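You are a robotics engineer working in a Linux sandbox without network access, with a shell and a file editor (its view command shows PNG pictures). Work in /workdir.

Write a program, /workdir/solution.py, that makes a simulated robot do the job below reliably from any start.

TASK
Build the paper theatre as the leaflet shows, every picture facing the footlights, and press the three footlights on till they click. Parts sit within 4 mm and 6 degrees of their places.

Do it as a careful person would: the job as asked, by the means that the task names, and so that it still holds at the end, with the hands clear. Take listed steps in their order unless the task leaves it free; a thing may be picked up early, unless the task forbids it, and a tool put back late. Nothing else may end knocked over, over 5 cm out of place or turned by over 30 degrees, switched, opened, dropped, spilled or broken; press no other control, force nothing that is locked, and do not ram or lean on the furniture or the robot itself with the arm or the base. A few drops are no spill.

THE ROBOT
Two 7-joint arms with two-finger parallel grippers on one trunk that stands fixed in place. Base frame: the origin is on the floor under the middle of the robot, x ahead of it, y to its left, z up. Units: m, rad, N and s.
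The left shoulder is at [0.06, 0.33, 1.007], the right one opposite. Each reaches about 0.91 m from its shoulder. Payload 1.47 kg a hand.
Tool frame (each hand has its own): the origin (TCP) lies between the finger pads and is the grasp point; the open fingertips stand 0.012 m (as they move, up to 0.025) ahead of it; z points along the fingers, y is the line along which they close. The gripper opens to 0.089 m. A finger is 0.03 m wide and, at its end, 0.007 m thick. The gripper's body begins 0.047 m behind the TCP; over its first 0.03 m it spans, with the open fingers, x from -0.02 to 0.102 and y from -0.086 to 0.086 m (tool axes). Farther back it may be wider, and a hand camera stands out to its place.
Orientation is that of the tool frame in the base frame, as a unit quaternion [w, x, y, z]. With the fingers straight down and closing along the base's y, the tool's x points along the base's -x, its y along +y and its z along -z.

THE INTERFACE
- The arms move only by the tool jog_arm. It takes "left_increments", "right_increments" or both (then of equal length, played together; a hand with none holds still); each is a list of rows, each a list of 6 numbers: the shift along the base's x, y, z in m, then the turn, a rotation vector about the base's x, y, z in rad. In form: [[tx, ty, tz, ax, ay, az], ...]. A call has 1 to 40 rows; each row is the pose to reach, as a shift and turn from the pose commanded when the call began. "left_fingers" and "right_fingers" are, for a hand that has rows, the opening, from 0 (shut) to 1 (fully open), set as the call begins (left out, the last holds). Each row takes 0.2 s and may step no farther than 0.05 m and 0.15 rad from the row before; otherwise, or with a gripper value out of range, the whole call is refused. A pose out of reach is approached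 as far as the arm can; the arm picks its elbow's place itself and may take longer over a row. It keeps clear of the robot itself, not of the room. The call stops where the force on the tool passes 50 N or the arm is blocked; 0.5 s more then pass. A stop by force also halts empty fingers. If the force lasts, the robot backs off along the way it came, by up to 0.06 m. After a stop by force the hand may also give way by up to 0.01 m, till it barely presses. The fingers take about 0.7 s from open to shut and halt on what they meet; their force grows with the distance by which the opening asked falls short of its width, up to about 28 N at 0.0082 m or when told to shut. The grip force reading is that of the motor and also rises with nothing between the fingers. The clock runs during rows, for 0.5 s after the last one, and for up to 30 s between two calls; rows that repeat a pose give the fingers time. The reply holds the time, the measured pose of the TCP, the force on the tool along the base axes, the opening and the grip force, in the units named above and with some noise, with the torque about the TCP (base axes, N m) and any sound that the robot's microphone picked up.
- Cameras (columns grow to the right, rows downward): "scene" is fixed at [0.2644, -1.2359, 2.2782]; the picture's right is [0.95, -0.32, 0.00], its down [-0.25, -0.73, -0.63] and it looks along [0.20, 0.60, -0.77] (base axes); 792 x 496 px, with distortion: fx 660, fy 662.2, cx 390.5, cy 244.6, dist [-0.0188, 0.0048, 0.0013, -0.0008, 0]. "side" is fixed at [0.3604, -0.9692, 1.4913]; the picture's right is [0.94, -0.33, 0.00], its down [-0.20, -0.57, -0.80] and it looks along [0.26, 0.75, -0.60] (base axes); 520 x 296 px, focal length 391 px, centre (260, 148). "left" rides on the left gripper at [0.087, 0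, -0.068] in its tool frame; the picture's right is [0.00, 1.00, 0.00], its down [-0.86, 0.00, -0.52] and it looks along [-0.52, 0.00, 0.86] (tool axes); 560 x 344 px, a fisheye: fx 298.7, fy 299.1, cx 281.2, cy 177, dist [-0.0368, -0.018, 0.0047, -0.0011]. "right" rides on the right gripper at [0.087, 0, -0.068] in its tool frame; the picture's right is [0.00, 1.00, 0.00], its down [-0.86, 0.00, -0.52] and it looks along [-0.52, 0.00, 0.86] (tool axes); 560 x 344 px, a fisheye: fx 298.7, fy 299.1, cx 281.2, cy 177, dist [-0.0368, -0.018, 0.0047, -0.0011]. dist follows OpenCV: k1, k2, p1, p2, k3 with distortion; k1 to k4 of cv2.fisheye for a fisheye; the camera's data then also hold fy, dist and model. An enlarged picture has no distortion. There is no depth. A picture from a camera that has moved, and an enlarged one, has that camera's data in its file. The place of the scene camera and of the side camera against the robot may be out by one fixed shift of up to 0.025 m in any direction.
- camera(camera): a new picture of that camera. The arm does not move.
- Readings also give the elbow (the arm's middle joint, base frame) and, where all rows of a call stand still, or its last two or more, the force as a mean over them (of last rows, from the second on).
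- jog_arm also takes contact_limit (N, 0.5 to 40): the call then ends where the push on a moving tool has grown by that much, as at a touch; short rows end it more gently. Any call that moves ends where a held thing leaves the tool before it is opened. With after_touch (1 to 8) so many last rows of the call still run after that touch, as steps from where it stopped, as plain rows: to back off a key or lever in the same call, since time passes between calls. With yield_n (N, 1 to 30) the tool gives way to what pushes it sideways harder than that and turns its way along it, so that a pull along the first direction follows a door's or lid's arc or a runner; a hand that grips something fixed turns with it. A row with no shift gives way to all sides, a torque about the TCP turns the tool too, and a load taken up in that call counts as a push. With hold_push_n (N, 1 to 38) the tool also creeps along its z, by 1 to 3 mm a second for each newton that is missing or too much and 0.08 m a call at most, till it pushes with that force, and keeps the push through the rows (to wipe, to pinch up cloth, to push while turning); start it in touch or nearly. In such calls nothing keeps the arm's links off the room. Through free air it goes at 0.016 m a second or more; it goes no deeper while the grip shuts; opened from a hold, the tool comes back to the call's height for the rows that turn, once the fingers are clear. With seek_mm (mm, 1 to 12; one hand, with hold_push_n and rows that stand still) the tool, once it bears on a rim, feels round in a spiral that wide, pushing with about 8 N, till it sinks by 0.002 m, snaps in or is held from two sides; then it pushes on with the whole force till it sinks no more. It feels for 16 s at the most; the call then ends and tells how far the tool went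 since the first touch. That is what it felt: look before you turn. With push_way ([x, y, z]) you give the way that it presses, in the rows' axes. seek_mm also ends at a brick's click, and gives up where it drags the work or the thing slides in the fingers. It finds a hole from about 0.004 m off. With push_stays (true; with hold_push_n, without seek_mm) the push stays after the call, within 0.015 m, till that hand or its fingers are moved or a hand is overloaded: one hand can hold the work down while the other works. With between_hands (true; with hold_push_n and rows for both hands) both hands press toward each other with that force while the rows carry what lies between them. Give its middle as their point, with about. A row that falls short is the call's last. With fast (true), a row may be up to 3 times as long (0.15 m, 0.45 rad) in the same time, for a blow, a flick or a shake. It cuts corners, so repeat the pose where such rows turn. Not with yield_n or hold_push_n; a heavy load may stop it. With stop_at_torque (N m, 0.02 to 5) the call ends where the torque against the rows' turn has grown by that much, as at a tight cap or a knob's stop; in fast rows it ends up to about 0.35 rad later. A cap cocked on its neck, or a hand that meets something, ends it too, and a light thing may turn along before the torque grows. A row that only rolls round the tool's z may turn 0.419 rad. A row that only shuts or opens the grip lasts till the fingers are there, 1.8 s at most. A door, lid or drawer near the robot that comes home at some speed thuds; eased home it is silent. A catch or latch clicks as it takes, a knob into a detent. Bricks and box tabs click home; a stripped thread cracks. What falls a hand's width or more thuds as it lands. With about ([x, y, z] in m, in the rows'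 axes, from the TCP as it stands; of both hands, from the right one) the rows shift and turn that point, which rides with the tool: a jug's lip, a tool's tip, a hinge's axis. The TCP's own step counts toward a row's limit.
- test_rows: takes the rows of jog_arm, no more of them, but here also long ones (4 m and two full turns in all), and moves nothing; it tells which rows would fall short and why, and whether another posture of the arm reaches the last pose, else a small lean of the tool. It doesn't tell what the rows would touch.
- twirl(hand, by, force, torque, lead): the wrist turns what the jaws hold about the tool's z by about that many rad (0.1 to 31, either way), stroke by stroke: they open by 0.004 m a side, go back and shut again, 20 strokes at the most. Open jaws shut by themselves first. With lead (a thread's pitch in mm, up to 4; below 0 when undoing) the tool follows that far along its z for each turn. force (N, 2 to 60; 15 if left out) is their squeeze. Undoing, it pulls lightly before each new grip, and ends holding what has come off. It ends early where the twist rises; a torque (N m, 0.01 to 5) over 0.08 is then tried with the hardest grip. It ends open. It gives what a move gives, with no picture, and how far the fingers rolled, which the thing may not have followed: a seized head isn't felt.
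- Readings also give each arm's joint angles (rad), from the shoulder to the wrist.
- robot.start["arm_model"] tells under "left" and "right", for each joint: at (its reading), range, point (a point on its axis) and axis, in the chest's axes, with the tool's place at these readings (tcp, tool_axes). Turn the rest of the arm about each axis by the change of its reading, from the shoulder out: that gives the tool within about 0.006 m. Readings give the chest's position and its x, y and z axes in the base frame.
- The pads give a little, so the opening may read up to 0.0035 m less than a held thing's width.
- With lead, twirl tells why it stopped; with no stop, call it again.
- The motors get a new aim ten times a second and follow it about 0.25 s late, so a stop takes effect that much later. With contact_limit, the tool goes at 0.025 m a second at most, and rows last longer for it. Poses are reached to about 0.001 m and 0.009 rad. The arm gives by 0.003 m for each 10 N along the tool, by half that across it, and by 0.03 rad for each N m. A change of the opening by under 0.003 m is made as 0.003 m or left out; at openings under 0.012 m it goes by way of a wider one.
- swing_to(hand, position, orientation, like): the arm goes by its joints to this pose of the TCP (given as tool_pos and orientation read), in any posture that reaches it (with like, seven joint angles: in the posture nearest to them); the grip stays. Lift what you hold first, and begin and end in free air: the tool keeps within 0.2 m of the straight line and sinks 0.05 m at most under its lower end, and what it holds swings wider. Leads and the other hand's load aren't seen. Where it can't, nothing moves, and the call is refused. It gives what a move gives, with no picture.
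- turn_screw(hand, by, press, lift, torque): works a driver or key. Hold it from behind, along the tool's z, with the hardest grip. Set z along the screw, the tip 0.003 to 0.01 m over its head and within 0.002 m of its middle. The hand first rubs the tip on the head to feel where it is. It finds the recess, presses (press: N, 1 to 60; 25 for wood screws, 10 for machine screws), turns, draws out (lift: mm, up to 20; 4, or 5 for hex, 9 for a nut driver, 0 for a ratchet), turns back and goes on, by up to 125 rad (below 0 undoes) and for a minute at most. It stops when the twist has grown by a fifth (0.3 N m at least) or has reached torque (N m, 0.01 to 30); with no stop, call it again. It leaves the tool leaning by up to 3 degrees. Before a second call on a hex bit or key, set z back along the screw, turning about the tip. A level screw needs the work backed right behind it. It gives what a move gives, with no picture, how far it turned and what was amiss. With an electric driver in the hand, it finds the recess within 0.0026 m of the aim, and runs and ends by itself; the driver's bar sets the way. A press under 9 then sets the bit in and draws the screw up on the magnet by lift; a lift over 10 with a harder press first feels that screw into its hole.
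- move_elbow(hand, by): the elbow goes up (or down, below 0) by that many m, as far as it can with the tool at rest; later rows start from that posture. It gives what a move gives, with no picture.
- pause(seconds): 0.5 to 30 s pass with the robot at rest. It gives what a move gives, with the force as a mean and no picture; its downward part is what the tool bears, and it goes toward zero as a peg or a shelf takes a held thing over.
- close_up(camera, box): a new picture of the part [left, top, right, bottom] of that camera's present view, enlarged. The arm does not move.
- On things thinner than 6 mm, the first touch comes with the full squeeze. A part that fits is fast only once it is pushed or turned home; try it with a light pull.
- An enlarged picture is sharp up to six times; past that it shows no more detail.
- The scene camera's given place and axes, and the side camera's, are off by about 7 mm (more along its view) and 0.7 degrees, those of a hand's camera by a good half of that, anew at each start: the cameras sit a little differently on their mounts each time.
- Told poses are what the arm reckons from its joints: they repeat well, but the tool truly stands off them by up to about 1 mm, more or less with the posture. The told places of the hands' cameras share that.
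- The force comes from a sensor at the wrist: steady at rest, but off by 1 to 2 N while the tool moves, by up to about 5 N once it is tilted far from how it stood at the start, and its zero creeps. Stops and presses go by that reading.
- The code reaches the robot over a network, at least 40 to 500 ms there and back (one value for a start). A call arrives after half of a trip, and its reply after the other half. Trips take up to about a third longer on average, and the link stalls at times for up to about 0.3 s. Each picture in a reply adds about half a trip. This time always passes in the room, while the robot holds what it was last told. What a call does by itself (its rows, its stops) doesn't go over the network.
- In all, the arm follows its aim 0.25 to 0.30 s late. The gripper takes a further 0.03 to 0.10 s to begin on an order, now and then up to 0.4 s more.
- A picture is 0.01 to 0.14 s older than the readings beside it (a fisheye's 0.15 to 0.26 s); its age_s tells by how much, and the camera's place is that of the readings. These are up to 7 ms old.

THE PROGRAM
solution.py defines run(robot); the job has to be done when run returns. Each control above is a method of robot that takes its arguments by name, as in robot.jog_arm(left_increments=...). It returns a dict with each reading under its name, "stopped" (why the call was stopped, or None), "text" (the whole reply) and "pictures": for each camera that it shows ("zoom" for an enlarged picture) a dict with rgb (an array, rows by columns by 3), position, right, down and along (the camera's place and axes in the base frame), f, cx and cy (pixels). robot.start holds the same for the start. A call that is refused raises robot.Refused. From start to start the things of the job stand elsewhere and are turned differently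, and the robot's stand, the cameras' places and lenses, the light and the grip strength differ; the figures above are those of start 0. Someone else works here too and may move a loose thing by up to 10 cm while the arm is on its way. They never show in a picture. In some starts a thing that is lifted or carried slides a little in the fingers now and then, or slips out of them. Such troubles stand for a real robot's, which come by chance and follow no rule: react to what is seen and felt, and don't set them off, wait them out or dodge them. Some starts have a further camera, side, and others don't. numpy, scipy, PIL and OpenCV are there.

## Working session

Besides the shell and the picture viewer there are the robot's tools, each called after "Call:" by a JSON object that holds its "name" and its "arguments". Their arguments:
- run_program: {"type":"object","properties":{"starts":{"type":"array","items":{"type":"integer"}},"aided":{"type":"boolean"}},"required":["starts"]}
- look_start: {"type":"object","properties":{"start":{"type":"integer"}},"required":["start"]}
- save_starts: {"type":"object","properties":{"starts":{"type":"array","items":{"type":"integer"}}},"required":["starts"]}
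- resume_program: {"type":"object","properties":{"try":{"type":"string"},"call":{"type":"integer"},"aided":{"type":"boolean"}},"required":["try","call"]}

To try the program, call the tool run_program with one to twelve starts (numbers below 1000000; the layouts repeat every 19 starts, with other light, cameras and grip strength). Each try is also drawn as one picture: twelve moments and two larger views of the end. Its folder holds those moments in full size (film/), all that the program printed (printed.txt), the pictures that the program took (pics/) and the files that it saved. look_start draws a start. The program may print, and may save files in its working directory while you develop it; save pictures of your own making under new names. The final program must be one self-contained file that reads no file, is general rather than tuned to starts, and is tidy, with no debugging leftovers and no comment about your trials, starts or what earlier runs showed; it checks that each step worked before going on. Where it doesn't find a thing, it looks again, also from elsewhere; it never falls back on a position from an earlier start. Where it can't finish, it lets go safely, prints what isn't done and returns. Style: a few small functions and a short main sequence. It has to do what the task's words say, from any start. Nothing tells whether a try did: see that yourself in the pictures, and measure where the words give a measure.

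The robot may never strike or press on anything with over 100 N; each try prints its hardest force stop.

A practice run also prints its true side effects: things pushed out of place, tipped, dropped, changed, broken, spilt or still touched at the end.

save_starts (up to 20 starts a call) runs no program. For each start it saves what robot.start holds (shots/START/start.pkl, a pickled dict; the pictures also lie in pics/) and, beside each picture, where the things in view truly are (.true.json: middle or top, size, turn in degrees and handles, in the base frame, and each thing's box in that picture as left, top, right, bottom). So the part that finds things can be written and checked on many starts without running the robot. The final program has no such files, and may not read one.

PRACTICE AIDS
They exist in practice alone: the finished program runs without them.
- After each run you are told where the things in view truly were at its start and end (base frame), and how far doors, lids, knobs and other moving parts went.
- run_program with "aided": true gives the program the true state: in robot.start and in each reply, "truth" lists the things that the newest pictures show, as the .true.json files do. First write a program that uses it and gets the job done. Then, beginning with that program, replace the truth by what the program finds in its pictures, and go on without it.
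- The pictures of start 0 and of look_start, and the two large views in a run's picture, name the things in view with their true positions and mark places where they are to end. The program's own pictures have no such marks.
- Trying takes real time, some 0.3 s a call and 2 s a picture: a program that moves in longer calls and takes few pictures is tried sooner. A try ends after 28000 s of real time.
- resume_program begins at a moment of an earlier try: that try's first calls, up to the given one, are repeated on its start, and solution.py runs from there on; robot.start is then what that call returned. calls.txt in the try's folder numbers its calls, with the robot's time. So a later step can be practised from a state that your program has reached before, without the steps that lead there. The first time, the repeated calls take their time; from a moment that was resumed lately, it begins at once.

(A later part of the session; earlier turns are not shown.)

```bash
cd /workdir; grep -E " (drag|swivel)/|fit.*(stage|rack)" runs/012_start0/log.txt | grep -v "view\|aim" | sed 's/.face_stage.set_up//; s/ q \[.*\]//; s/, /,/g' | tail -n +11 | cut -c1-200 | head -34; echo; sed -n '/=====/,$p' runs/012_start11/log.txt | grep -v "view\|match\|aim" | sed 's/ q \[.*\]//; s/, /,/g; s/from.*moved//' | cut -c1-220
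```

```text
  #45 t114.3 r drag/draw_racks/set_up n14 at [623.6,-471.3,792.7] e [-0.1,0.9,-0.5,-0.0,0.2,0.0] F [-0.2,0.1,0.2] gap 0.0 19.5  
  #46 t116.1 r drag/draw_racks/set_up n2 at [624.2,-472.7,783.7] e [0.5,-0.5,4.5,-0.0,0.2,0.0] F [-0.1,-0.2,0.5] gap 0.0 19.3 stopped in row 2 {'stopped in row 2 (right hand)': "the force on the tool 
  #47 t120.0 r drag/draw_racks/set_up n15 at [603.5,-473.9,783.8] e [10.6,-1.2,0.1,-0.1,-1.9,-0.1] F [4.8,0.2,25.9] gap 0.0 22.0  
  #48 t122.8 r drag/draw_racks/set_up n9 at [592.5,-473.0,932.5] e [-11.0,0.9,-21.5,0.1,1.9,-0.0] F [-0.2,-0.1,0.1] gap 0.0 18.9  
   fit v18 pale rack from [658.58,-437.82,760.56,0.0,0.0,-80.0] moved [-0.99,1.89,0.0,0.0,0.0,-0.81]
  #54 t140.3 l drag/draw_racks/set_up n22 at [628.4,106.8,790.9] e [0.1,-0.6,-1.1,0.1,-0.1,-0.3] F [-0.2,0.1,0.1] gap 0.0 23.1  
  #55 t142.1 l drag/draw_racks/set_up n2 at [628.7,107.0,782.5] e [0.4,-0.4,4.5,-0.3,-0.0,0.2] F [-0.5,0.5,0.9] gap 0.0 21.8 stopped in row 2 {'stopped in row 2 (left hand)': "the force on the tool ch
  #56 t145.7 l drag/draw_racks/set_up n13 at [630.0,106.3,782.5] e [9.8,-0.7,0.0,0.0,-1.5,0.2] F [3.1,2.1,21.2] gap 0.0 21.6  
  #57 t148.5 l drag/draw_racks/set_up n9 at [620.0,106.9,936.3] e [-10.0,0.6,-17.7,-0.1,1.5,-0.2] F [0.0,0.1,-0.1] gap 0.0 22.8  
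   fit v20 dark rack from [677.22,134.61,759.38,0.0,0.0,-90.0] moved [0.8,9.81,0.0,0.0,0.0,0.21]
  #63 t167.3 r drag n22 at [647.5,-147.0,801.0] e [-0.2,-0.3,-1.0,0.2,0.0,-0.0] F [-0.2,0.1,0.3] gap 0.0 22.5  
  #64 t168.9 r drag n2 at [648.0,-146.6,794.7] e [0.3,0.1,6.7,0.1,0.1,-0.0] F [-0.4,-0.2,0.5] gap 0.0 22.7 stopped in row 2 {'stopped in row 2 (right hand)': "the force on the tool changed by as much 
  #65 t175.4 r drag n27 at [566.6,-153.4,794.4] e [14.8,2.8,-0.3,0.4,-2.7,0.1] F [11.2,1.2,25.5] gap 0.0 22.3  
  #66 t177.4 r drag n5 at [552.1,-156.3,932.5] e [-14.5,-2.9,-21.5,-0.3,2.6,-0.2] F [-0.2,-0.1,0.0] gap 0.0 22.1  
   fit v22 stage from [605.48,-156.34,769.38,0.0,0.0,88.0] moved [-0.86,1.81,0.0,0.0,0.0,0.66]
  #71 t195.0 r swivel n22 at [670.3,-186.4,800.8] e [-0.7,-0.2,-0.6,0.1,0.3,0.2] F [0.2,-0.2,0.4] gap 70.0 0.0  
  #73 t198.5 r swivel n5 at [671.2,-185.7,791.9] e [0.2,0.5,0.5,-0.0,-0.3,-0.4] F [0.0,-0.3,0.4] gap 70.0 0.0  
  #75 t206.0 r swivel n33 at [619.2,-225.9,795.5] e [33.4,2.9,4.1,-0.0,-0.4,23.5] F [1.1,0.7,0.9] gap 4.0 26.4 stopped in row 2 {'stopped in row 23 (right hand)': 'the held thing left the tool; the co
  #77 t209.9 r swivel n5 at [619.4,-226.8,951.3] e [0.6,-0.5,-0.1,0.0,-0.0,-0.0] F [0.1,-0.4,0.2] gap 69.5 0.1  
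   fit v23 stage from [596.48,-156.24,769.38,0.0,0.0,13.66] moved None
   fit v25 stage from [556.8,-188.76,769.38,0.0,0.0,62.0] moved [-1.94,0.25,0.0,0.0,0.0,-0.12]
  #84 t236.2 r swivel n22 at [601.7,-246.2,801.7] e [-1.0,0.5,0.3,0.3,0.1,-0.1] F [0.0,-0.5,0.0] gap 69.5 0.1  
  #86 t239.8 r swivel n5 at [602.9,-246.5,790.9] e [0.2,0.2,-0.5,0.3,0.1,0.4] F [-0.2,-0.1,0.3] gap 69.5 0.0  
  #88 t249.5 r swivel n33 at [556.1,-219.4,795.2] e [1.8,-3.2,3.8,-0.1,-0.4,-0.5] F [0.4,-2.3,9.1] gap 4.0 26.2  
  #90 t254.2 r swivel n5 at [553.4,-216.8,947.0] e [-2.7,2.3,-4.2,0.1,0.5,0.4] F [-0.1,-0.2,0.1] gap 69.5 0.0  
   fit v26 stage from [596.48,-156.24,769.38,0.0,0.0,-13.12] moved None
   fit v28 stage from [515.31,-164.73,769.38,0.0,0.0,40.0] moved [-0.51,1.53,0.0,0.0,0.0,-0.42]
  #97 t273.9 r swivel n14 at [535.8,-234.1,800.9] e [-0.3,-0.3,-0.5,0.2,-0.1,0.0] F [-0.4,-0.3,0.1] gap 69.5 0.2  
  #99 t277.3 r swivel n5 at [535.9,-233.3,791.3] e [-0.2,0.5,-0.1,-0.1,0.0,0.0] F [-0.1,-0.2,0.1] gap 69.5 0.1  
  #101 t284.1 r swivel n33 at [532.7,-228.1,795.3] e [-2.0,-32.4,3.9,0.1,0.1,35.9] F [0.3,-0.3,0.1] gap 4.0 26.3 stopped in row 1 {'stopped in row 17 (right hand)': 'the held thing left the tool; the 
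  #103 t288.1 r swivel n5 at [532.4,-227.8,951.1] e [-0.7,0.1,-0.1,0.0,0.0,-0.0] F [-0.2,-0.3,0.0] gap 69.5 0.1  
   fit v29 stage from [596.48,-156.24,769.38,0.0,0.0,-35.42] moved None
   fit v31 stage from [506.41,-160.22,769.38,0.0,0.0,22.0] moved [0.63,-1.43,0.0,0.0,0.0,-0.57]
  #110 t307.8 r swivel n14 at [507.3,-235.0,801.5] e [0.5,-0.3,0.1,-0.3,-0.2,0.1] F [0.0,-0.1,0.5] gap 69.5 0.1  

===== backdrop
  #55 t116.3 l pick n17 at [729.7,242.2,948.2] e [-0.2,-0.3,-0.5,0.1,0.4,-0.3] F [-0.1,-0.3,0.7] gap 59.8 0.0  
   fit v18 dark rack  [0.38,0.99,0.0,0.0,0.0,0.13]
  #57 t117.7 l fingers/pick n2 at [729.9,242.2,949.1] e [0.2,0.0,0.9,-0.0,-0.2,-0.0] F [-0.2,-0.1,0.9] gap 20.1 0.1  
  #58 t118.7 l pick n2 at [728.6,242.2,918.1] e [0.1,-0.2,-0.6,-0.2,-0.0,0.0] F [-0.3,-0.1,0.9] gap 20.1 0.1  
  #59 t120.8 l pick n2 at [729.3,242.1,886.5] e [0.3,-0.3,-0.2,0.3,0.1,0.0] F [-0.3,0.0,0.8] gap 20.1 0.0  
  #60 t122.2 l fingers/pick n2 at [729.0,242.1,886.6] e [-0.3,0.0,0.1,0.0,0.2,-0.1] F [-1.1,0.1,1.4] gap 3.1 24.2  
  #61 t123.8 l pick n5 at [729.1,242.4,905.0] e [0.4,0.3,0.4,-0.0,-0.3,0.1] F [-0.1,0.0,0.3] gap 2.7 24.7  
  #62 t125.5 l pick n5 at [723.2,242.9,1070.7] e [-0.6,0.1,0.2,-0.2,0.1,0.2] F [0.1,-0.2,0.0] gap 2.7 24.5  
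  #63 t128.0 l put n9 at [618.0,-20.4,1070.2] e [0.1,-0.3,-0.5,0.1,0.1,-0.5] F [-0.2,-0.1,0.3] gap 2.7 24.6  
  #65 t132.1 l put n5 at [618.5,-19.6,924.6] e [0.6,0.5,-0.1,0.2,0.1,0.1] F [-0.2,-0.1,0.4] gap 2.7 24.7  
   fit v19 stage  [1.21,0.79,0.0,0.0,0.0,-0.18]
   fit v20 stage  [-2.03,-0.09,0.0,0.0,0.0,0.37]
HELD backdrop 0.77 [-1.49,-0.0,-1.0,-0.0,-0.6,-0.0]
  #69 t137.7 l put n14 at [624.8,-20.3,908.3] e [0.0,1.1,13.1,-0.5,0.0,0.3] F [-0.5,0.1,0.5] gap 2.7 24.9 stopped in row 1 {'stopped in row 11 (left hand)': "the force on the tool changed by as much as was asked; the com
IN backdrop [-0.06,0.04,11.68,-0.04,-0.46,0.26]
  #70 t138.7 l put n2 at [618.3,-22.5,925.4] e [-0.5,-1.0,0.7,0.2,-0.1,-0.1] F [-0.3,-0.3,0.4] gap 2.7 25.1  
   fit v21 stage  [-0.17,-0.27,0.0,0.0,0.0,0.01]
   fit v22 stage  [-1.83,0.23,0.0,0.0,0.0,0.35]
HELD backdrop 0.75 [-3.5,0.0,-0.99,-0.0,-0.6,0.0]
  #74 t144.1 l put n14 at [625.3,-20.9,907.6] e [0.8,0.3,12.4,0.3,0.1,-0.2] F [-1.1,1.1,-0.6] gap 2.7 25.1 stopped in row 1 {'stopped in row 11 (left hand)': "the force on the tool changed by as much as was asked; the co
IN backdrop [-0.98,0.49,10.77,-0.12,0.31,-0.21]
  #75 t145.1 l put n2 at [617.3,-21.7,925.2] e [-1.2,-0.4,0.5,-0.3,-0.1,0.4] F [-0.2,-0.1,0.2] gap 2.7 25.3  
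   fit v23 stage  [0.21,-0.15,0.0,0.0,0.0,-0.01]
   fit v24 stage  [-2.1,0.33,0.0,0.0,0.0,0.35]
HELD backdrop 0.75 [-4.0,0.0,-0.99,0.0,-0.6,-0.0]
  #79 t150.6 l put n14 at [624.9,-20.7,908.7] e [0.6,0.7,13.5,-0.2,-0.0,-0.1] F [-0.6,0.2,0.4] gap 2.7 24.6 stopped in row 1 {'stopped in row 11 (left hand)': "the force on the tool changed by as much as was asked; the c
IN backdrop [-0.27,0.59,12.01,0.03,-0.2,-0.14]
  #80 t151.6 l fingers/put n2 at [625.1,-21.8,908.5] e [0.2,-1.1,-0.2,-0.1,0.1,-0.0] F [-0.2,-0.2,0.8] gap 8.2 0.0  
  #81 t153.2 l put n5 at [624.5,-21.2,938.4] e [-0.6,0.5,-0.1,0.1,-0.1,0.0] F [-0.2,-0.2,0.8] gap 8.2 0.1  
  #82 t154.2 l put n2 at [618.7,-21.9,949.0] e [-0.4,-0.0,0.3,0.1,-0.1,0.0] F [-0.2,-0.2,0.9] gap 8.2 0.0  
   fit v25 stage  [-2.17,0.26,0.0,0.0,0.0,0.39]
SEATED backdrop 0.73 [-1.0,0.0,0.0,0.0,0.4,-0.0]
===== cottage
  #84 t159.6 r pick n17 at [603.1,-250.1,954.8] e [0.1,-0.0,0.3,0.1,0.1,0.1] F [-0.1,0.0,0.1] gap 59.8 0.1  
   fit v26 pale rack  [0.16,0.72,0.0,0.0,0.0,0.18]
  #86 t161.2 r fingers/pick n2 at [603.1,-250.1,954.8] e [0.0,0.0,0.0,-0.0,0.0,-0.0] F [0.0,0.0,0.1] gap 13.6 0.1  
  #87 t162.8 r pick n5 at [601.9,-250.5,859.3] e [-0.1,-0.2,-0.4,0.0,0.2,-0.0] F [0.1,-0.1,0.2] gap 13.6 0.1  
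  #88 t164.7 r pick n2 at [602.2,-249.6,832.9] e [-0.2,0.7,0.2,0.1,-0.3,-0.0] F [0.1,0.0,0.1] gap 13.6 0.1  
  #89 t165.9 r fingers/pick n2 at [602.5,-249.6,833.2] e [0.3,0.0,0.3,-0.0,-0.2,-0.2] F [1.5,-0.1,0.2] gap 3.1 25.1  
  #90 t167.5 r pick n5 at [601.8,-249.7,851.0] e [-0.4,-0.1,-0.2,0.0,0.2,0.2] F [0.1,-0.2,-0.1] gap 3.1 25.2  
  #91 t169.1 r pick n5 at [603.1,-250.5,1015.7] e [0.7,-0.2,0.2,-0.1,-0.1,-0.0] F [0.2,-0.1,-0.2] gap 2.7 25.5  
  #92 t171.5 r put n9 at [581.7,-56.7,1013.7] e [8.3,-15.6,-0.5,1.4,0.4,-2.7] F [6.0,-19.9,0.9] gap 2.7 25.2  
     TEXT 
     TEXT stops so far: 1,the hardest at 59 N | stopped in row 4 (left hand): the force on the tool passed its limit at 59 N (the readings are from after the stop) (hand on the other arm); the commanded pose is now the m
  #94 t174.4 r put n5 at [560.9,-37.8,875.4] e [-12.5,3.3,8.9,1.7,-3.9,1.6] F [0.0,0.1,-0.2] gap 2.7 24.8  {'stops so far': '1,the hardest at 59 N'}
     TEXT stops so far: 1,the hardest at 59 N
   fit v27 stage  [-1.77,-0.44,0.0,0.0,0.0,0.27]
   fit v28 stage  [0.27,3.62,0.0,0.0,0.0,-0.14]
HELD cottage 0.06 [-12.79,0.0,11.68,-0.0,-14.4,-0.0]
  #98 t179.4 r put n12 at [583.1,-38.5,850.8] e [1.0,0.6,-0.1,-0.0,0.0,-0.3] F [0.0,-0.1,-0.1] gap 2.7 25.1  {'stops so far': '1,the hardest at 59 N'}
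IN cottage [-0.49,0.97,10.65,-0.05,-0.07,-0.3]
  #99 t180.3 r fingers/put n2 at [583.2,-38.6,850.9] e [0.1,-0.1,0.1,0.0,-0.0,-0.0] F [0.3,-0.1,0.1] gap 8.2 0.3  {'stops so far': '1,the hardest at 59 N'}
  #100 t182.8 r put n9 at [594.3,-39.3,854.0] e [-0.6,-0.5,-0.7,0.1,0.2,0.0] F [-0.8,-0.9,-1.1] gap 8.2 0.0  {'stops so far': '1,the hardest at 59 N'}
  #101 t183.8 r put n2 at [587.3,-39.7,884.4] e [0.2,-0.7,0.8,0.2,-0.1,-0.1] F [-0.2,-2.2,-0.3] gap 8.2 0.1  {'stops so far': '1,the hardest at 59 N'}
  #102 t185.4 r put n5 at [580.5,-38.6,908.6] e [-0.3,1.3,0.1,-0.2,0.1,-0.0] F [0.0,0.2,0.0] gap 8.2 0.1  {'stops so far': '1,the hardest at 59 N'}
  #103 t186.6 r put n3 at [580.7,-39.8,950.8] e [-0.8,0.0,-1.2,-0.1,-0.2,0.6] F [-2.0,-0.1,-2.4] gap 8.2 0.1  {'stops so far': '1,the hardest at 59 N'}
   fit v29 stage  None
SEATED cottage 0.18 [-14.15,0.0,-10.57,-0.0,-9.6,-0.0]
===== left pine
  #105 t189.6 l pick n9 at [675.5,314.7,952.5] e [0.1,1.1,-0.5,1.5,-1.7,-0.5] F [0.0,0.2,0.4] gap 60.5 0.1  {'stops so far': '1,the hardest at 59 N'}
   fit v30 dark rack  [-1.18,-0.04,0.0,0.0,0.0,-0.25]
  #107 t191.2 l fingers/pick n2 at [675.6,314.2,952.5] e [0.1,-0.5,0.0,0.0,0.1,-0.2] F [-0.2,-0.1,0.4] gap 20.4 0.2  {'stops so far': '1,the hardest at 59 N'}
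  #108 t192.3 l pick n2 at [672.9,314.7,913.6] e [-0.7,-0.1,0.6,-0.0,0.3,0.2] F [-0.1,-0.2,0.5] gap 20.4 0.1  {'stops so far': '1,the hardest at 59 N'}
  #109 t194.8 l pick n2 at [674.7,314.9,872.2] e [0.6,0.1,-0.8,0.1,-0.1,0.1] F [-0.1,-0.1,0.3] gap 20.1 0.1  {'stops so far': '1,the hardest at 59 N'}
  #110 t196.1 l fingers/pick n2 at [674.2,314.9,872.4] e [-0.5,0.0,0.2,-0.1,0.3,0.1] F [-1.6,-0.2,0.8] gap 2.7 25.1  {'stops so far': '1,the hardest at 59 N'}
  #111 t197.7 l pick n5 at [674.6,315.3,890.4] e [0.7,0.4,0.0,0.1,-0.3,-0.1] F [0.2,-0.1,0.5] gap 2.7 24.9  {'stops so far': '1,the hardest at 59 N'}
  #112 t199.3 l pick n5 at [673.8,314.4,1057.6] e [-0.3,-0.4,0.6,0.1,-0.0,-0.3] F [0.0,0.0,0.7] gap 2.7 24.9  {'stops so far': '1,the hardest at 59 N'}
  #113 t201.8 l put n9 at [590.3,32.3,1056.3] e [-0.3,-0.2,-0.7,-0.1,-0.2,0.1] F [-0.3,0.1,0.2] gap 2.7 24.7  {'stops so far': '1,the hardest at 59 N'}
  #115 t207.4 l put n5 at [590.7,32.4,911.4] e [0.1,-0.1,0.4,-0.0,0.1,-0.1] F [-0.2,-0.5,0.2] gap 2.7 24.9  {'stops so far': '1,the hardest at 59 N'}
   fit v31 stage  [1.16,1.04,0.0,0.0,0.0,-0.23]
   fit v32 stage  [-1.28,-0.48,0.0,0.0,0.0,0.3]
HELD left pine 0.89 [1.5,0.0,-4.0,-0.0,-0.0,0.0]
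  #119 t211.8 l put n14 at [598.5,32.3,898.0] e [0.5,0.9,16.5,0.1,0.2,0.1] F [0.0,-0.2,0.3] gap 2.7 24.9 stopped in row 1 {'stops so far': '1,the hardest at 59 N','stopped in row 10 (left hand)': "the force on the tool c
IN left pine [-1.19,0.15,14.96,-0.21,0.13,0.14]
  #120 t212.8 l put n2 at [591.9,30.4,910.6] e [-0.1,-0.9,-0.4,0.1,-0.4,0.3] F [0.2,-0.2,0.4] gap 2.7 24.8  {'stops so far': '1,the hardest at 59 N'}
   fit v33 stage  [0.39,0.07,0.0,0.0,0.0,-0.03]
   fit v34 stage  [-1.71,-0.64,0.0,0.0,0.0,0.33]
HELD left pine 0.89 [1.5,0.0,-4.0,0.0,0.0,-0.0]
  #124 t217.1 l put n14 at [598.4,31.7,897.8] e [0.3,0.8,16.3,0.1,0.1,-0.3] F [-0.3,0.0,0.5] gap 2.7 24.6 stopped in row 1 {'stops so far': '1,the hardest at 59 N','stopped in row 10 (left hand)': "the force on the tool 
IN left pine [-1.01,0.04,14.76,-0.13,0.13,-0.3]
  #125 t218.3 l put n2 at [591.5,30.2,911.7] e [-0.6,-0.6,0.7,-0.5,0.0,0.1] F [0.2,-0.5,0.6] gap 2.7 25.3  {'stops so far': '1,the hardest at 59 N'}
   fit v35 stage  [-0.3,-0.09,0.0,0.0,0.0,0.02]
   fit v36 stage  [-1.34,-0.42,0.0,0.0,0.0,0.31]
HELD left pine 0.89 [1.0,0.0,-4.0,-0.0,-0.0,-0.0]
  #129 t222.8 l put n14 at [598.4,31.7,897.9] e [0.4,0.4,16.4,0.1,0.1,-0.3] F [0.1,0.2,0.5] gap 2.7 24.9 stopped in row 1 {'stops so far': '1,the hardest at 59 N','stopped in row 10 (left hand)': "the force on the tool c
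IN left pine [-0.69,0.15,14.86,-0.13,0.13,-0.32]
  #130 t224.4 l fingers/put n2 at [598.3,31.6,898.1] e [-0.1,-0.1,0.2,-0.0,-0.0,0.0] F [-0.1,-0.5,0.2] gap 8.2 0.1  {'stops so far': '1,the hardest at 59 N'}
  #131 t226.0 l put n5 at [597.8,31.0,935.9] e [-0.6,-0.5,-0.2,-0.0,-0.0,0.0] F [-0.2,-0.5,0.1] gap 8.2 0.0  {'stops so far': '1,the hardest at 59 N'}
  #132 t227.0 l put n2 at [592.6,31.9,953.1] e [0.3,0.4,0.1,-0.0,-0.0,0.0] F [-0.2,-0.3,0.6] gap 8.2 0.1  {'stops so far': '1,the hardest at 59 N'}
   fit v37 stage  [-1.35,-0.54,0.0,0.0,0.0,0.3]
SEATED left pine 0.85 [-0.5,0.0,-0.5,0.0,0.0,-0.0]
===== right pine
  #134 t231.8 r pick n17 at [724.7,-390.1,953.1] e [0.4,-0.4,-0.6,0.1,0.0,-0.1] F [0.0,-0.1,0.0] gap 59.8 0.1  {'stops so far': '1,the hardest at 59 N'}
   fit v38 pale rack  [1.54,-0.9,0.0,0.0,0.0,0.0]
  #136 t233.4 r fingers/pick n2 at [724.5,-389.2,953.6] e [-0.2,0.9,0.5,0.0,0.0,0.0] F [-0.2,0.0,0.0] gap 20.1 0.1  {'stops so far': '1,the hardest at 59 N'}
  #137 t234.5 r pick n2 at [720.9,-391.5,915.2] e [-0.3,-0.4,0.3,0.1,-0.1,-0.1] F [0.1,0.2,0.3] gap 20.1 0.1  {'stops so far': '1,the hardest at 59 N'}
  #138 t236.9 r pick n2 at [722.1,-391.2,874.4] e [0.4,-0.0,-0.5,0.1,0.1,-0.1] F [0.0,0.0,0.0] gap 20.1 0.0  {'stops so far': '1,the hardest at 59 N'}
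  #139 t238.3 r fingers/pick n2 at [722.5,-391.2,874.4] e [0.4,0.0,0.0,-0.0,-0.3,0.2] F [1.2,0.1,0.0] gap 2.7 25.1  {'stops so far': '1,the hardest at 59 N'}
  #140 t239.9 r pick n5 at [721.3,-391.8,893.2] e [-0.9,-0.6,0.8,0.1,0.2,-0.1] F [0.1,0.2,-0.3] gap 2.7 24.4  {'stops so far': '1,the hardest at 59 N'}
  #141 t241.7 r pick n5 at [718.7,-390.3,1057.2] e [0.6,0.6,-0.3,-0.2,0.1,0.3] F [0.1,0.1,-0.2] gap 2.7 24.9  {'stops so far': '1,the hardest at 59 N'}
  #142 t244.2 r put n9 at [593.6,-91.2,1057.8] e [-0.6,-0.3,0.1,0.0,0.3,0.1] F [0.0,0.3,-0.1] gap 2.7 24.5  {'stops so far': '1,the hardest at 59 N'}
  #144 t250.0 r put n5 at [594.4,-91.2,910.6] e [0.2,-0.3,-1.1,-0.1,-0.4,-0.3] F [-0.2,0.1,-0.3] gap 2.7 24.7  {'stops so far': '1,the hardest at 59 N'}
   fit v39 stage  None
   fit v41 stage  [-1.03,-0.95,0.0,0.0,0.0,-0.68]
   fit v42 stage  [0.8,0.87,0.0,0.0,0.0,-0.25]
HELD right pine 0.18 [-16.56,-0.0,10.19,-0.0,-14.4,0.0]
  #153 t274.6 r put n56 at [599.9,-88.9,882.7] e [0.3,0.6,0.5,0.2,-0.1,0.0] F [0.2,0.0,-0.3] gap 88.7 0.1  {'stops so far': '1,the hardest at 59 N'}
IN right pine [-0.96,0.67,-0.98,0.15,0.21,0.01]
  #154 t276.4 r fingers/put n2 at [600.2,-89.6,883.3] e [0.3,-0.7,0.6,-0.1,0.4,-0.1] F [2.3,-0.7,0.5] gap 9.2 0.9  {'stops so far': '1,the hardest at 59 N'}
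  #155 t277.9 r put n5 at [599.7,-88.7,920.4] e [-0.7,1.0,-0.9,-0.0,0.2,-0.0] F [0.6,0.1,-0.2] gap 8.8 0.3  {'stops so far': '1,the hardest at 59 N'}
  #156 t278.9 r put n2 at [594.4,-90.7,954.9] e [0.2,-1.0,1.2,0.0,-0.3,0.2] F [0.0,-0.3,-0.3] gap 8.8 0.0  {'stops so far': '1,the hardest at 59 N'}
   fit v43 stage  [-0.01,-12.07,0.0,0.0,0.0,-3.06]
SEATED right pine 0.43 [-5.37,0.0,-2.27,0.0,7.2,-0.0]
===== deer
  #158 t283.5 l pick n17 at [606.0,254.3,953.0] e [-0.4,-0.0,-0.0,-0.2,0.2,-0.2] F [-0.1,-0.1,0.3] gap 59.8 0.1  {'stops so far': '1,the hardest at 59 N'}
   fit v44 dark rack  [0.44,-1.85,0.0,0.0,0.0,0.2]
  #160 t285.1 l fingers/pick n2 at [606.2,254.0,952.9] e [0.2,-0.3,-0.1,-0.0,-0.2,0.0] F [-0.2,-0.3,0.3] gap 14.3 0.0  {'stops so far': '1,the hardest at 59 N'}
  #161 t286.8 l pick n5 at [603.0,254.0,864.4] e [0.1,-0.0,0.4,-0.0,0.1,-0.0] F [-0.3,-0.4,0.3] gap 14.3 0.0  {'stops so far': '1,the hardest at 59 N'}
  #162 t288.8 l pick n2 at [602.9,254.2,832.9] e [-0.5,0.2,-0.1,-0.0,0.1,-0.0] F [-0.3,-0.3,0.3] gap 14.3 0.1  {'stops so far': '1,the hardest at 59 N'}
  #163 t290.0 l fingers/pick n2 at [602.9,254.0,833.0] e [0.0,-0.2,0.1,0.1,-0.4,-0.1] F [-0.1,-0.4,0.4] gap 2.7 25.0  {'stops so far': '1,the hardest at 59 N'}
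  #164 t291.6 l pick n5 at [602.9,254.0,851.2] e [0.3,-0.0,0.2,-0.0,0.0,-0.0] F [-0.3,-0.2,0.1] gap 2.7 25.4  {'stops so far': '1,the hardest at 59 N'}
  #165 t293.3 l pick n5 at [603.7,254.6,1016.7] e [0.3,0.6,-0.3,-0.1,0.1,0.2] F [-0.3,-0.1,0.2] gap 2.7 26.1  {'stops so far': '1,the hardest at 59 N'}
  #166 t294.9 l put n9 at [579.8,71.5,1016.3] e [15.1,115.7,-0.7,0.1,0.3,-1.8] F [-0.1,-0.2,0.0] gap 2.7 25.5  {'stops so far': '1,the hardest at 59 N'}
     TEXT left hand out of reach,approached as far as the arm can: row 5 (row 5: the arm would meet the other arm; short by 0.005 m and 0.0 rad) | stops so far: 1,the hardest at 59 N
     TEXT right hand out of reach,approached as far as the arm can: row 1 (row 1: the arm would meet the other arm; short by 0.021 m and 0.087 rad) | stops so far: 1,the hardest at 59 N
  #168 t296.5 l put n9 at [579.8,71.7,1016.7] e [15.1,115.9,145.8,0.1,0.1,-1.7] F [-0.3,0.0,0.2] gap 2.7 25.8  {'stops so far': '1,the hardest at 59 N'}
     TEXT left hand out of reach,approached as far as the arm can: row 1 (row 1: the arm would meet the other arm; short by 0.023 m and 0.0 rad) | stops so far: 1,the hardest at 59 N
   fit v45 stage  [0.65,-11.78,0.0,0.0,0.0,-3.08]
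   fit v46 stage  None
HELD deer 0.0 [-10.68,0.0,-16.67,-0.0,-14.4,0.0]
PRINT Traceback (most recent call last):
  File "solution.py",line 740,in run
    try: _run(_Spy(robot))
         ~~~~^^^^^^^^^^^^^
  File "solution.py",line 691,in run
    job.put(card)
    ~~~~~~~^^^^^^
  File "solution.py",line 665,in put
    hand.move([slot @ pose(z=TAB + 3),slot @ pose(z=stop - (0 if stop else 1.5))],grip,step=4,contact_limit=7)
    ~~~~~~~~~^^^^^^^^^^^^^^^^^^^^^^^^^^^^^^^^^^^^^^^^^^^^^^^^^^^^^^^^^^^^^^^^^^^^^^^^^^^^^^^^^^^^^^^^^^^^^^^^^^^^^
  File "solution.py",line 412,in move
    return self.play(tools,**options)
           ~~~~~~~~~^^^^^^^^^^^^^^^^^^
  File "solution.py",line 705,in _play
    ok = _play0(s,tools,gap,**o); r = s.reply; h = s.name
  File "solution.py",line 401,in play
    self.read(self.robot.jog_arm(**options))
              ~~~~~~~~~~~~~~~~~~^^^^^^^^^^^
  File "solution.py",line 735,in call
    _calls[0] += 1; r = getattr(s._r,n)(**k); _truth[0] = r.get('truth') or _truth[0]; return r
                        ~~~~~~~~~~~~~~~~^^^^^
           ~~~~~~~~~~~~^^
Refused: row 1 steps farther than a row can; nothing moved

real 378 cpu 26
```

```bash
cd /workdir && ls && cat mk.sh && cat ed.py && cat dev.py && wc src/*
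```

```text
__pycache__
all.txt
cal11.pkl
design.py
dev.py
e.py
ed.py
faces.pkl
mk.sh
pics
runs
shapes.py
shots
solution.py
src
start0
v
xlib.py
#!/bin/bash
# mk.sh [job file] : development build; "mk.sh final" leaves out the hooks
cd /workdir
if [ "$1" = final ]; then cat src/[1-8]0_*.py > solution.py
else cat src/[1-8]0_*.py $1 src/90_debug.py > solution.py; fi
python3 -m py_compile solution.py && wc -l solution.py
def sub(f,*pairs):
    import glob
    f=glob.glob('/workdir/src/%s*'%f)[0]; s=open(f).read()
    for a,b in zip(pairs[::2],pairs[1::2]):
        assert a in s,a
        s=s.replace(a,b)
    open(f,'w').write(s)
def between(f,a,b,new):
    import glob
    f=glob.glob('/workdir/src/%s*'%f)[0]; s=open(f).read(); i=s.index(a); j=s.index(b,i) if b else len(s)
    open(f,'w').write(s[:i]+new+s[j:])
import numpy as np, cv2, json, pickle
def proj(p,P):
    P=np.asarray(P,float); d=P-np.array(p['position']); x,y,z=d@np.array(p['right']),d@np.array(p['down']),d@np.array(p['along'])
    fy=p.get('fy',p['f']); m=p.get('model')
    if m=='fisheye':
        r=np.hypot(x,y)+1e-12; th=np.arctan2(r,z); k=p['dist']
        t=th*(1+k[0]*th**2+k[1]*th**4+k[2]*th**6+k[3]*th**8); a,b=t*x/r,t*y/r
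    else:
        a,b=x/z,y/z
        if m=='radial':
            k=p['dist']; r2=a*a+b*b; s=1+k[0]*r2+k[1]*r2**2+k[4]*r2**3
            a,b=a*s+2*k[2]*a*b+k[3]*(r2+2*a*a), b*s+k[2]*(r2+2*b*b)+2*k[3]*a*b
    return np.stack([p['cx']+p['f']*a,p['cy']+fy*b],-1)
def load(path):
    p=json.load(open(path[:-4]+'.json')); p['rgb']=cv2.imread(path)[:,:,::-1].copy()
    for k in ('position','right','down','along'): p[k]=np.array(p[k])
    return p
def ortho(p,O,ex,ey,w,h,res):
    u,v=np.meshgrid(np.arange(w),np.arange(h))
    P=np.array(O)+res*(u[...,None]*np.array(ex)+v[...,None]*np.array(ey))
    q=proj(p,P).astype(np.float32)
    return cv2.remap(p['rgb'],q[...,0],q[...,1],cv2.INTER_CUBIC)
def save(name,im): cv2.imwrite(name,im[:,:,::-1] if im.ndim==3 else im)
def tile(ims,n):
    h=max(i.shape[0] for i in ims);w=max(i.shape[1] for i in ims)
    W=np.zeros((h*((len(ims)+n-1)//n),w*n,3),np.uint8)
    for k,i in enumerate(ims):
        if i.ndim==2:i=np.dstack([i]*3)
        W[k//n*h:k//n*h+i.shape[0],k%n*w:k%n*w+i.shape[1]]=i
    return W
def pk(run,name):
    import glob
    return pickle.load(open(glob.glob(f'/workdir/runs/{run:03d}_*/{name}.pkl')[0],'rb'))
import glob, types
def sol():
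    m=types.ModuleType('sol'); import sys; sys.modules['sol']=m
    exec(''.join(open(f).read() for f in sorted(glob.glob('/workdir/src/[1-8]0_*.py'))),m.__dict__); return m
S=sol()
def V(run,start,n):
    d=pickle.load(open(glob.glob(f'/workdir/runs/{run:03d}_*t{start}/v{n}.pkl')[0],'rb'))
    d['picture']['rgb']=cv2.imdecode(d['picture']['rgb'],1); v=S.View(d['picture'],d['camera']); v.d=d; v.id=n; return v
def show(run,start,ns,cols=3,k=1):
    ims=[]
    for n in ns:
        im=V(run,start,n).picture['rgb'].copy(); cv2.putText(im,str(n),(4,18),0,0.6,(255,255,0),2); ims.append(cv2.resize(im,None,fx=k,fy=k,interpolation=cv2.INTER_AREA))
    save('/workdir/v/a.png',tile(ims,cols))
r6=lambda m:None if m is None else np.round(S.six(m),2).tolist()
   64   296  2071 src/10_head.py
  161  1237  8876 src/20_art.py
  121   809  6073 src/30_see.py
  104   534  4891 src/40_hand.py
  243  1298 11680 src/50_job.py
   49   390  3009 src/90_debug.py
   60   477  3080 src/vis0.py
  802  5041 39680 total
```

```bash
cd /workdir && cat src/10_head.py src/20_art.py
```

```text
"""Build the paper theatre as its leaflet shows.

The hand cameras are calibrated on the stage, the racks are drawn within reach and the stage is
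turned to face the robot. Then the parts go in, in the leaflet's order: one hand carries a part by
its faces while the camera of the other measures how it hangs and checks that it is seated.

Lengths are in mm and angles in degrees. A pose is a 4 x 4 matrix. In the frame of every piece of
the kit x points to the audience's right, y away from the audience and z up.
"""
import cv2
import numpy as np
from numpy.linalg import inv, norm
from scipy.optimize import least_squares, linear_sum_assignment
from scipy.spatial.transform import Rotation


# ---------------------------------------------------------------------------------------- geometry

def pose(x=0.0, y=0.0, z=0.0, rx=0.0, ry=0.0, rz=0.0):
    matrix = np.eye(4)
    matrix[:3, :3] = Rotation.from_rotvec([rx, ry, rz], degrees=True).as_matrix()
    matrix[:3, 3] = x, y, z
    return matrix


def six(matrix):
    """The six numbers from which pose() makes this matrix."""
    return np.r_[matrix[:3, 3], Rotation.from_matrix(matrix[:3, :3]).as_rotvec(degrees=True)]


def apply(matrix, points):
    return np.asarray(points, float) @ matrix[:3, :3].T + matrix[:3, 3]


def unit(vector):
    return np.asarray(vector, float) / norm(vector)


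def yaw(matrix):
    return np.degrees(np.arctan2(matrix[1, 0], matrix[0, 0]))


def apart(a, b, point=(0, 0, 0)):
    """How far two poses are from each other: the distance at a point of theirs, and the angle."""
    return norm(apply(a, point) - apply(b, point)), norm(six(inv(a) @ b)[3:])


def blend(a, b, share):
    return a @ pose(*six(inv(a) @ b) * share)


def turned(matrix, pivot, turn):
    """The pose after a turn (a rotation vector in the base frame) about a point."""
    return pose(*pivot, *turn) @ pose(*-np.asarray(pivot)) @ matrix


def at_height(matrix, z):
    return pose(z=z - matrix[2, 3]) @ matrix


def box(x, y, z):
    return np.array([(a, b, c) for a in x for b in y for c in z], float)


# ----------------------------------------------------------------------------------------- the kit

TAB = 14  # depth of a card's tab
LONG_SLOTS = [(0, 68), (0, 95)]  # the backdrop's, in the stage and in the rack
PINS = [(-55, -68), (0, -68), (55, -68)]
FINGERTIP = 24.6  # how far the shut fingers reach beyond the tool's origin

COLOURS = dict(card=(172, 158, 132), leaf=(70, 92, 46), fir=(38, 68, 46), bark=(86, 54, 34),
               rust=(146, 78, 30), gold=(156, 118, 42), red=(126, 34, 36), blue=(56, 76, 104),
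               grey=(116, 110, 106), night=(32, 42, 76), hill=(52, 72, 70), white=(215, 210, 200),
               table=(100, 125, 113), beech=(212, 160, 98), walnut=(104, 76, 66),
               birch=(226, 202, 160), slot=(50, 32, 18))

# Each picture is a list of "colour x,z x,z ..." shapes, painted in turn; the first is the outline.
# Two pairs are an ellipse (middle, radii). A "*" adds the mirror image of the points before it.
PICTURES = {
    "backdrop": """night 88,0 88,124 *; blue 88,0 88,84 *; hill 88,0 88,50 *; fir 88,0 88,33 *;
        card 19.5,98 12,12""",
    "pine": """card 20,0 17,9 22,16 19,26 20,33 17,43 18,49 14,64 11,77 1,114 *; bark 3,5 3,20 *;
        leaf 19,0 14,5 5,7 *; fir 3,18 21,17 13,33 19,33 12,49 17,49 10,63 13,63 8,76 10,76 0,112 *""",
    "oak": """card -20,0 21,0 19,6 1,11 -1,17 -1,52 13,71 22,74 27,84 22,107 12,112 -5,113 -16,109
        -20,99 -22,80 -20,71 -14,66 -13,14; bark -16,4 -12,17 -13,68 -3,68 -3,60 8,73 12,73 -3,53
        -3,17 1,6; leaf 19,0 14,5 5,7 *; rust -6,80 15,13; gold -5,99 14,13; rust 13,85 13,12;
        rust 11,100 11,10""",
    "pillar": """card -16,0 16,0 16,20 13,25 17,41 15,53 24,82 31,123 7,123 7,130 4,132 -4,132 -7,130
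        -7,123 -16,123; red 10,19 10,123 29,123 22,82 13,52 16,40; gold 15,0 15,18 *;
        gold 15,113 15,123 *""",
    "cottage": """card -23,0 23,0 23,25 29,30 19,48 19,58 10,58 7,53 -16,53 -29,30 -23,25;
        red 27,30 15,51 *; bark 11,51 17,48 17,57 11,57; blue 5,0 5,21 *; gold -14,17 4,5;
        gold 14,17 4,5""",
    "deer": """card -23,0 23,0 18,9 17,22 20,35 14,39 -5,40 -9,46 -4,58 -8,65 -22,65 -25,46 -18,37
        -16,9; leaf 22,0 16,5 5,7 *; rust 1,29 17,8; rust -15,32 -16,45 -10,47 -6,35; rust -16,47 7,4;
        rust -13,4 -11,24 -4,24 -4,4 -7,4 -8,22 -10,4; rust 7,4 7,24 14,24 16,4 13,4 11,22 10,4""",
    "fern": """card 21,0 18,8 23,25 15,33 1,35 *; leaf 19,0 10,7 17,13 22,25 19,25 8,14 13,31 10,32
        3,16 2,33 *""",
    "fox": """card -20,0 20,0 14,9 14,24 20,29 12,35 10,42 -1,42 -4,30 -9,26 -16,30 -19,24 -16,8;
        leaf 18,0 14,5 5,7 *; rust 2,14 9,12; rust -10,14 7,10; rust -1,25 0,41 4,35 8,41 10,34 19,29
        8,25; card 6,18 3,7; card -14,24 3,3""",
    "toadstool": """card 16,0 12,9 15,18 14,25 8,31 1,33 *; leaf 15,0 11,5 4,7 *; card 3,2 3,18 *;
        red 14,18 12,25 7,30 1,32 *""",
    "hare": """card -17,0 17,0 15,15 8,21 2,24 1,40 -10,40 -12,28 -15,21 -12,12; leaf 15,0 11,5 4,7 *;
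        grey 3,11 10,8; grey -7,20 6,5; grey -7,31 2,7; grey -2,31 2,7""",
    "crest": """gold 43,0 38,8 26,14 16,17 13,24 8,29 1,31 *; red 0,15 10,10;
        card 0,11 4,9 3,14 7,17 2,18 0,22 *""",
}


class Sprite:
    """A flat picture of a thing, to be sought in the cameras' pictures."""

    def __init__(self, shapes, cell, plane):
        self.cell, self.plane = cell, plane
        corners = np.vstack([points for _, points in shapes])
        self.low, self.high = corners.min(0), corners.max(0)
        self.size = np.ceil((self.high - self.low) / cell).astype(int)
        canvas = np.zeros((*4 * self.size[::-1], 4), np.uint8)
        for colour, points in shapes:
            pixels = np.round(((points - self.low) * 4 / cell - 0.5) * 16).astype(np.int32)
            cv2.fillPoly(canvas, [pixels], COLOURS[colour] + (255,), shift=4)
        small = cv2.resize(canvas, tuple(self.size), interpolation=cv2.INTER_AREA)
        self.rgb, self.mask = small[..., :3].astype(np.float32), small[..., 3] == 255

    def grid(self, margin=0):
        """The middles of the cells in the thing's frame, with so many more cells all round."""
        x, y = np.meshgrid(*[np.arange(-margin, n + margin) + 0.5 for n in self.size])
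        return apply(self.plane, self.cell * np.dstack([x, y, 0 * x]) + (*self.low, 0))


def shapes_of(text, mirrored=False):
    shapes = []
    for shape in text.split(";"):
        colour, *words = shape.split()
        points = np.array([word.split(",") for word in words if word != "*"], float)
        if words[-1] == "*":
            points = np.vstack([points, points[::-1] * (-1, 1)])
        elif len(points) == 2:
            angles = np.radians(np.arange(0, 360, 15))
            points = points[0] + points[1] * np.c_[np.cos(angles), np.sin(angles)]
        shapes.append((colour, points * (-1 if mirrored else 1, 1)))
    return shapes


def rectangle(x, y, width, depth):
    return (x, y) + np.array([(-1, -1), (1, -1), (1, 1), (-1, 1)]) * (width / 2, depth / 2)


def edges_of(corners, z):
    """Points along a level outline, each followed by the direction to the left of the outline."""
    rows = []
    for a, b in zip(corners, np.roll(corners, -1, 0)):
        count = int(norm(b - a) / 4) + 1
        x, y = unit(b - a)
        rows += [(*a + (b - a) * (i + 0.5) / count, z, -y, x, 0) for i in range(count)]
    return np.array(rows)


class Board:
    """A block with slots; its frame lies in the middle of its top."""

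    def __init__(self, name, colour, size, slots, full=False, tint=(1, -0.5, 0)):
        self.name, self.size, self.slots = name, np.array(size), slots
        self.tint = tint  # the mix of red, green and blue in which its top stands out
        self.corners = np.c_[rectangle(0, 0, *size), np.zeros(4)]
        self.holes = {slot: rectangle(*slot, 90.8 if slot in LONG_SLOTS else 24.8, 3.4)
                      for slot in slots if not full}
        shapes = [("table", rectangle(0, 0, *self.size + 44)), (colour, rectangle(0, 0, *size))]
        self.sprite = Sprite(shapes + [("slot", hole) for hole in self.holes.values()], 3, pose())
        self.place = None

    def edges(self):
        holes = [edges_of(hole[::-1], -1.2) for hole in self.holes.values()]
        return np.vstack([edges_of(self.corners[:, :2], 0), *holes])


class Card:
    """A cut-out; its frame lies where its tab begins."""

    def __init__(self, name, hand, slot, fingertip, lean, pitch=1.0):
        self.name, self.hand, self.slot, self.pitch = name, hand, slot, pitch
        tab = 45 if slot in LONG_SLOTS else 12
        text = f"card {tab - 2},-{TAB} {tab},-12 {tab},0 *;" + PICTURES[name.split()[-1]]
        self.sprite = Sprite(shapes_of(text, name.startswith("right")), 0.5, pose(y=-1.5, rx=90))
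        self.height = self.sprite.high[1]
        self.grip = pose(fingertip[0], 0, fingertip[1], ry=lean) @ from_above(hand)


def from_above(hand):
    """The tool with its shut fingertips at the origin, closing along y, its camera inward."""
    return pose(z=FINGERTIP) @ (pose(rx=180) if hand == "left" else pose(ry=180))


def unpack():
    """The stage, each hand's rack, and the cards in the leaflet's order."""
    stage = Board("stage", "beech", (230, 164), [
        (0, 68), (-60, 42), (-5, 42), (60, 42), (-72, 16), (26, 16), (72, 16), (-60, -10),
        (-14, -10), (60, -10), (-94, -36), (-38, -36), (30, -36), (94, -36)])
    racks = {
        "left": Board("dark rack", "walnut", (250, 240), [
            (0, 95), (-75, 35), (-5, 35), (75, 35), (-75, -30), (0, -30), (75, -30), (-75, -85),
            (30, -85)]),
        "right": Board("pale rack", "birch", (250, 240), [
            (-65, 92.5), (10, 92.5), (80, 92.5), (-70, -32.5), (0, -32.5), (70, -32.5)])}
    # Each grip leans so that the hand passes the card's neighbours in the rack and on the stage.
    cards = [Card("backdrop", "left", (0, 68), (0, 108), -40, pitch=0),
             Card("cottage", "right", (-5, 42), (8, 47), 0, pitch=11),
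             Card("left pine", "left", (-60, 42), (0, 90), -20, pitch=0),
             Card("right pine", "right", (60, 42), (0, 90), -15, pitch=0),
             Card("deer", "left", (26, 16), (-10, 50), -20),
             Card("right oak", "left", (72, 16), (0, 98), -42),
             Card("left oak", "right", (-72, 16), (0, 96), 0),
             Card("fox", "left", (-14, -10), (4, 29), -10),
             Card("left fern", "left", (-60, -10), (-8, 22), -47),
             Card("right fern", "right", (60, -10), (8, 22), 45),
             Card("toadstool", "right", (-38, -36), (0, 20), 15),
             Card("hare", "left", (30, -36), (-1, 26), -22),
             Card("left pillar", "left", (-94, -36), (3, 108), -20, pitch=0),
             Card("right pillar", "right", (94, -36), (-3, 108), 0, pitch=0),
             Card("crest", "left", (0, 0), (0, 17), -30, pitch=0)]
    return stage, racks, cards
```

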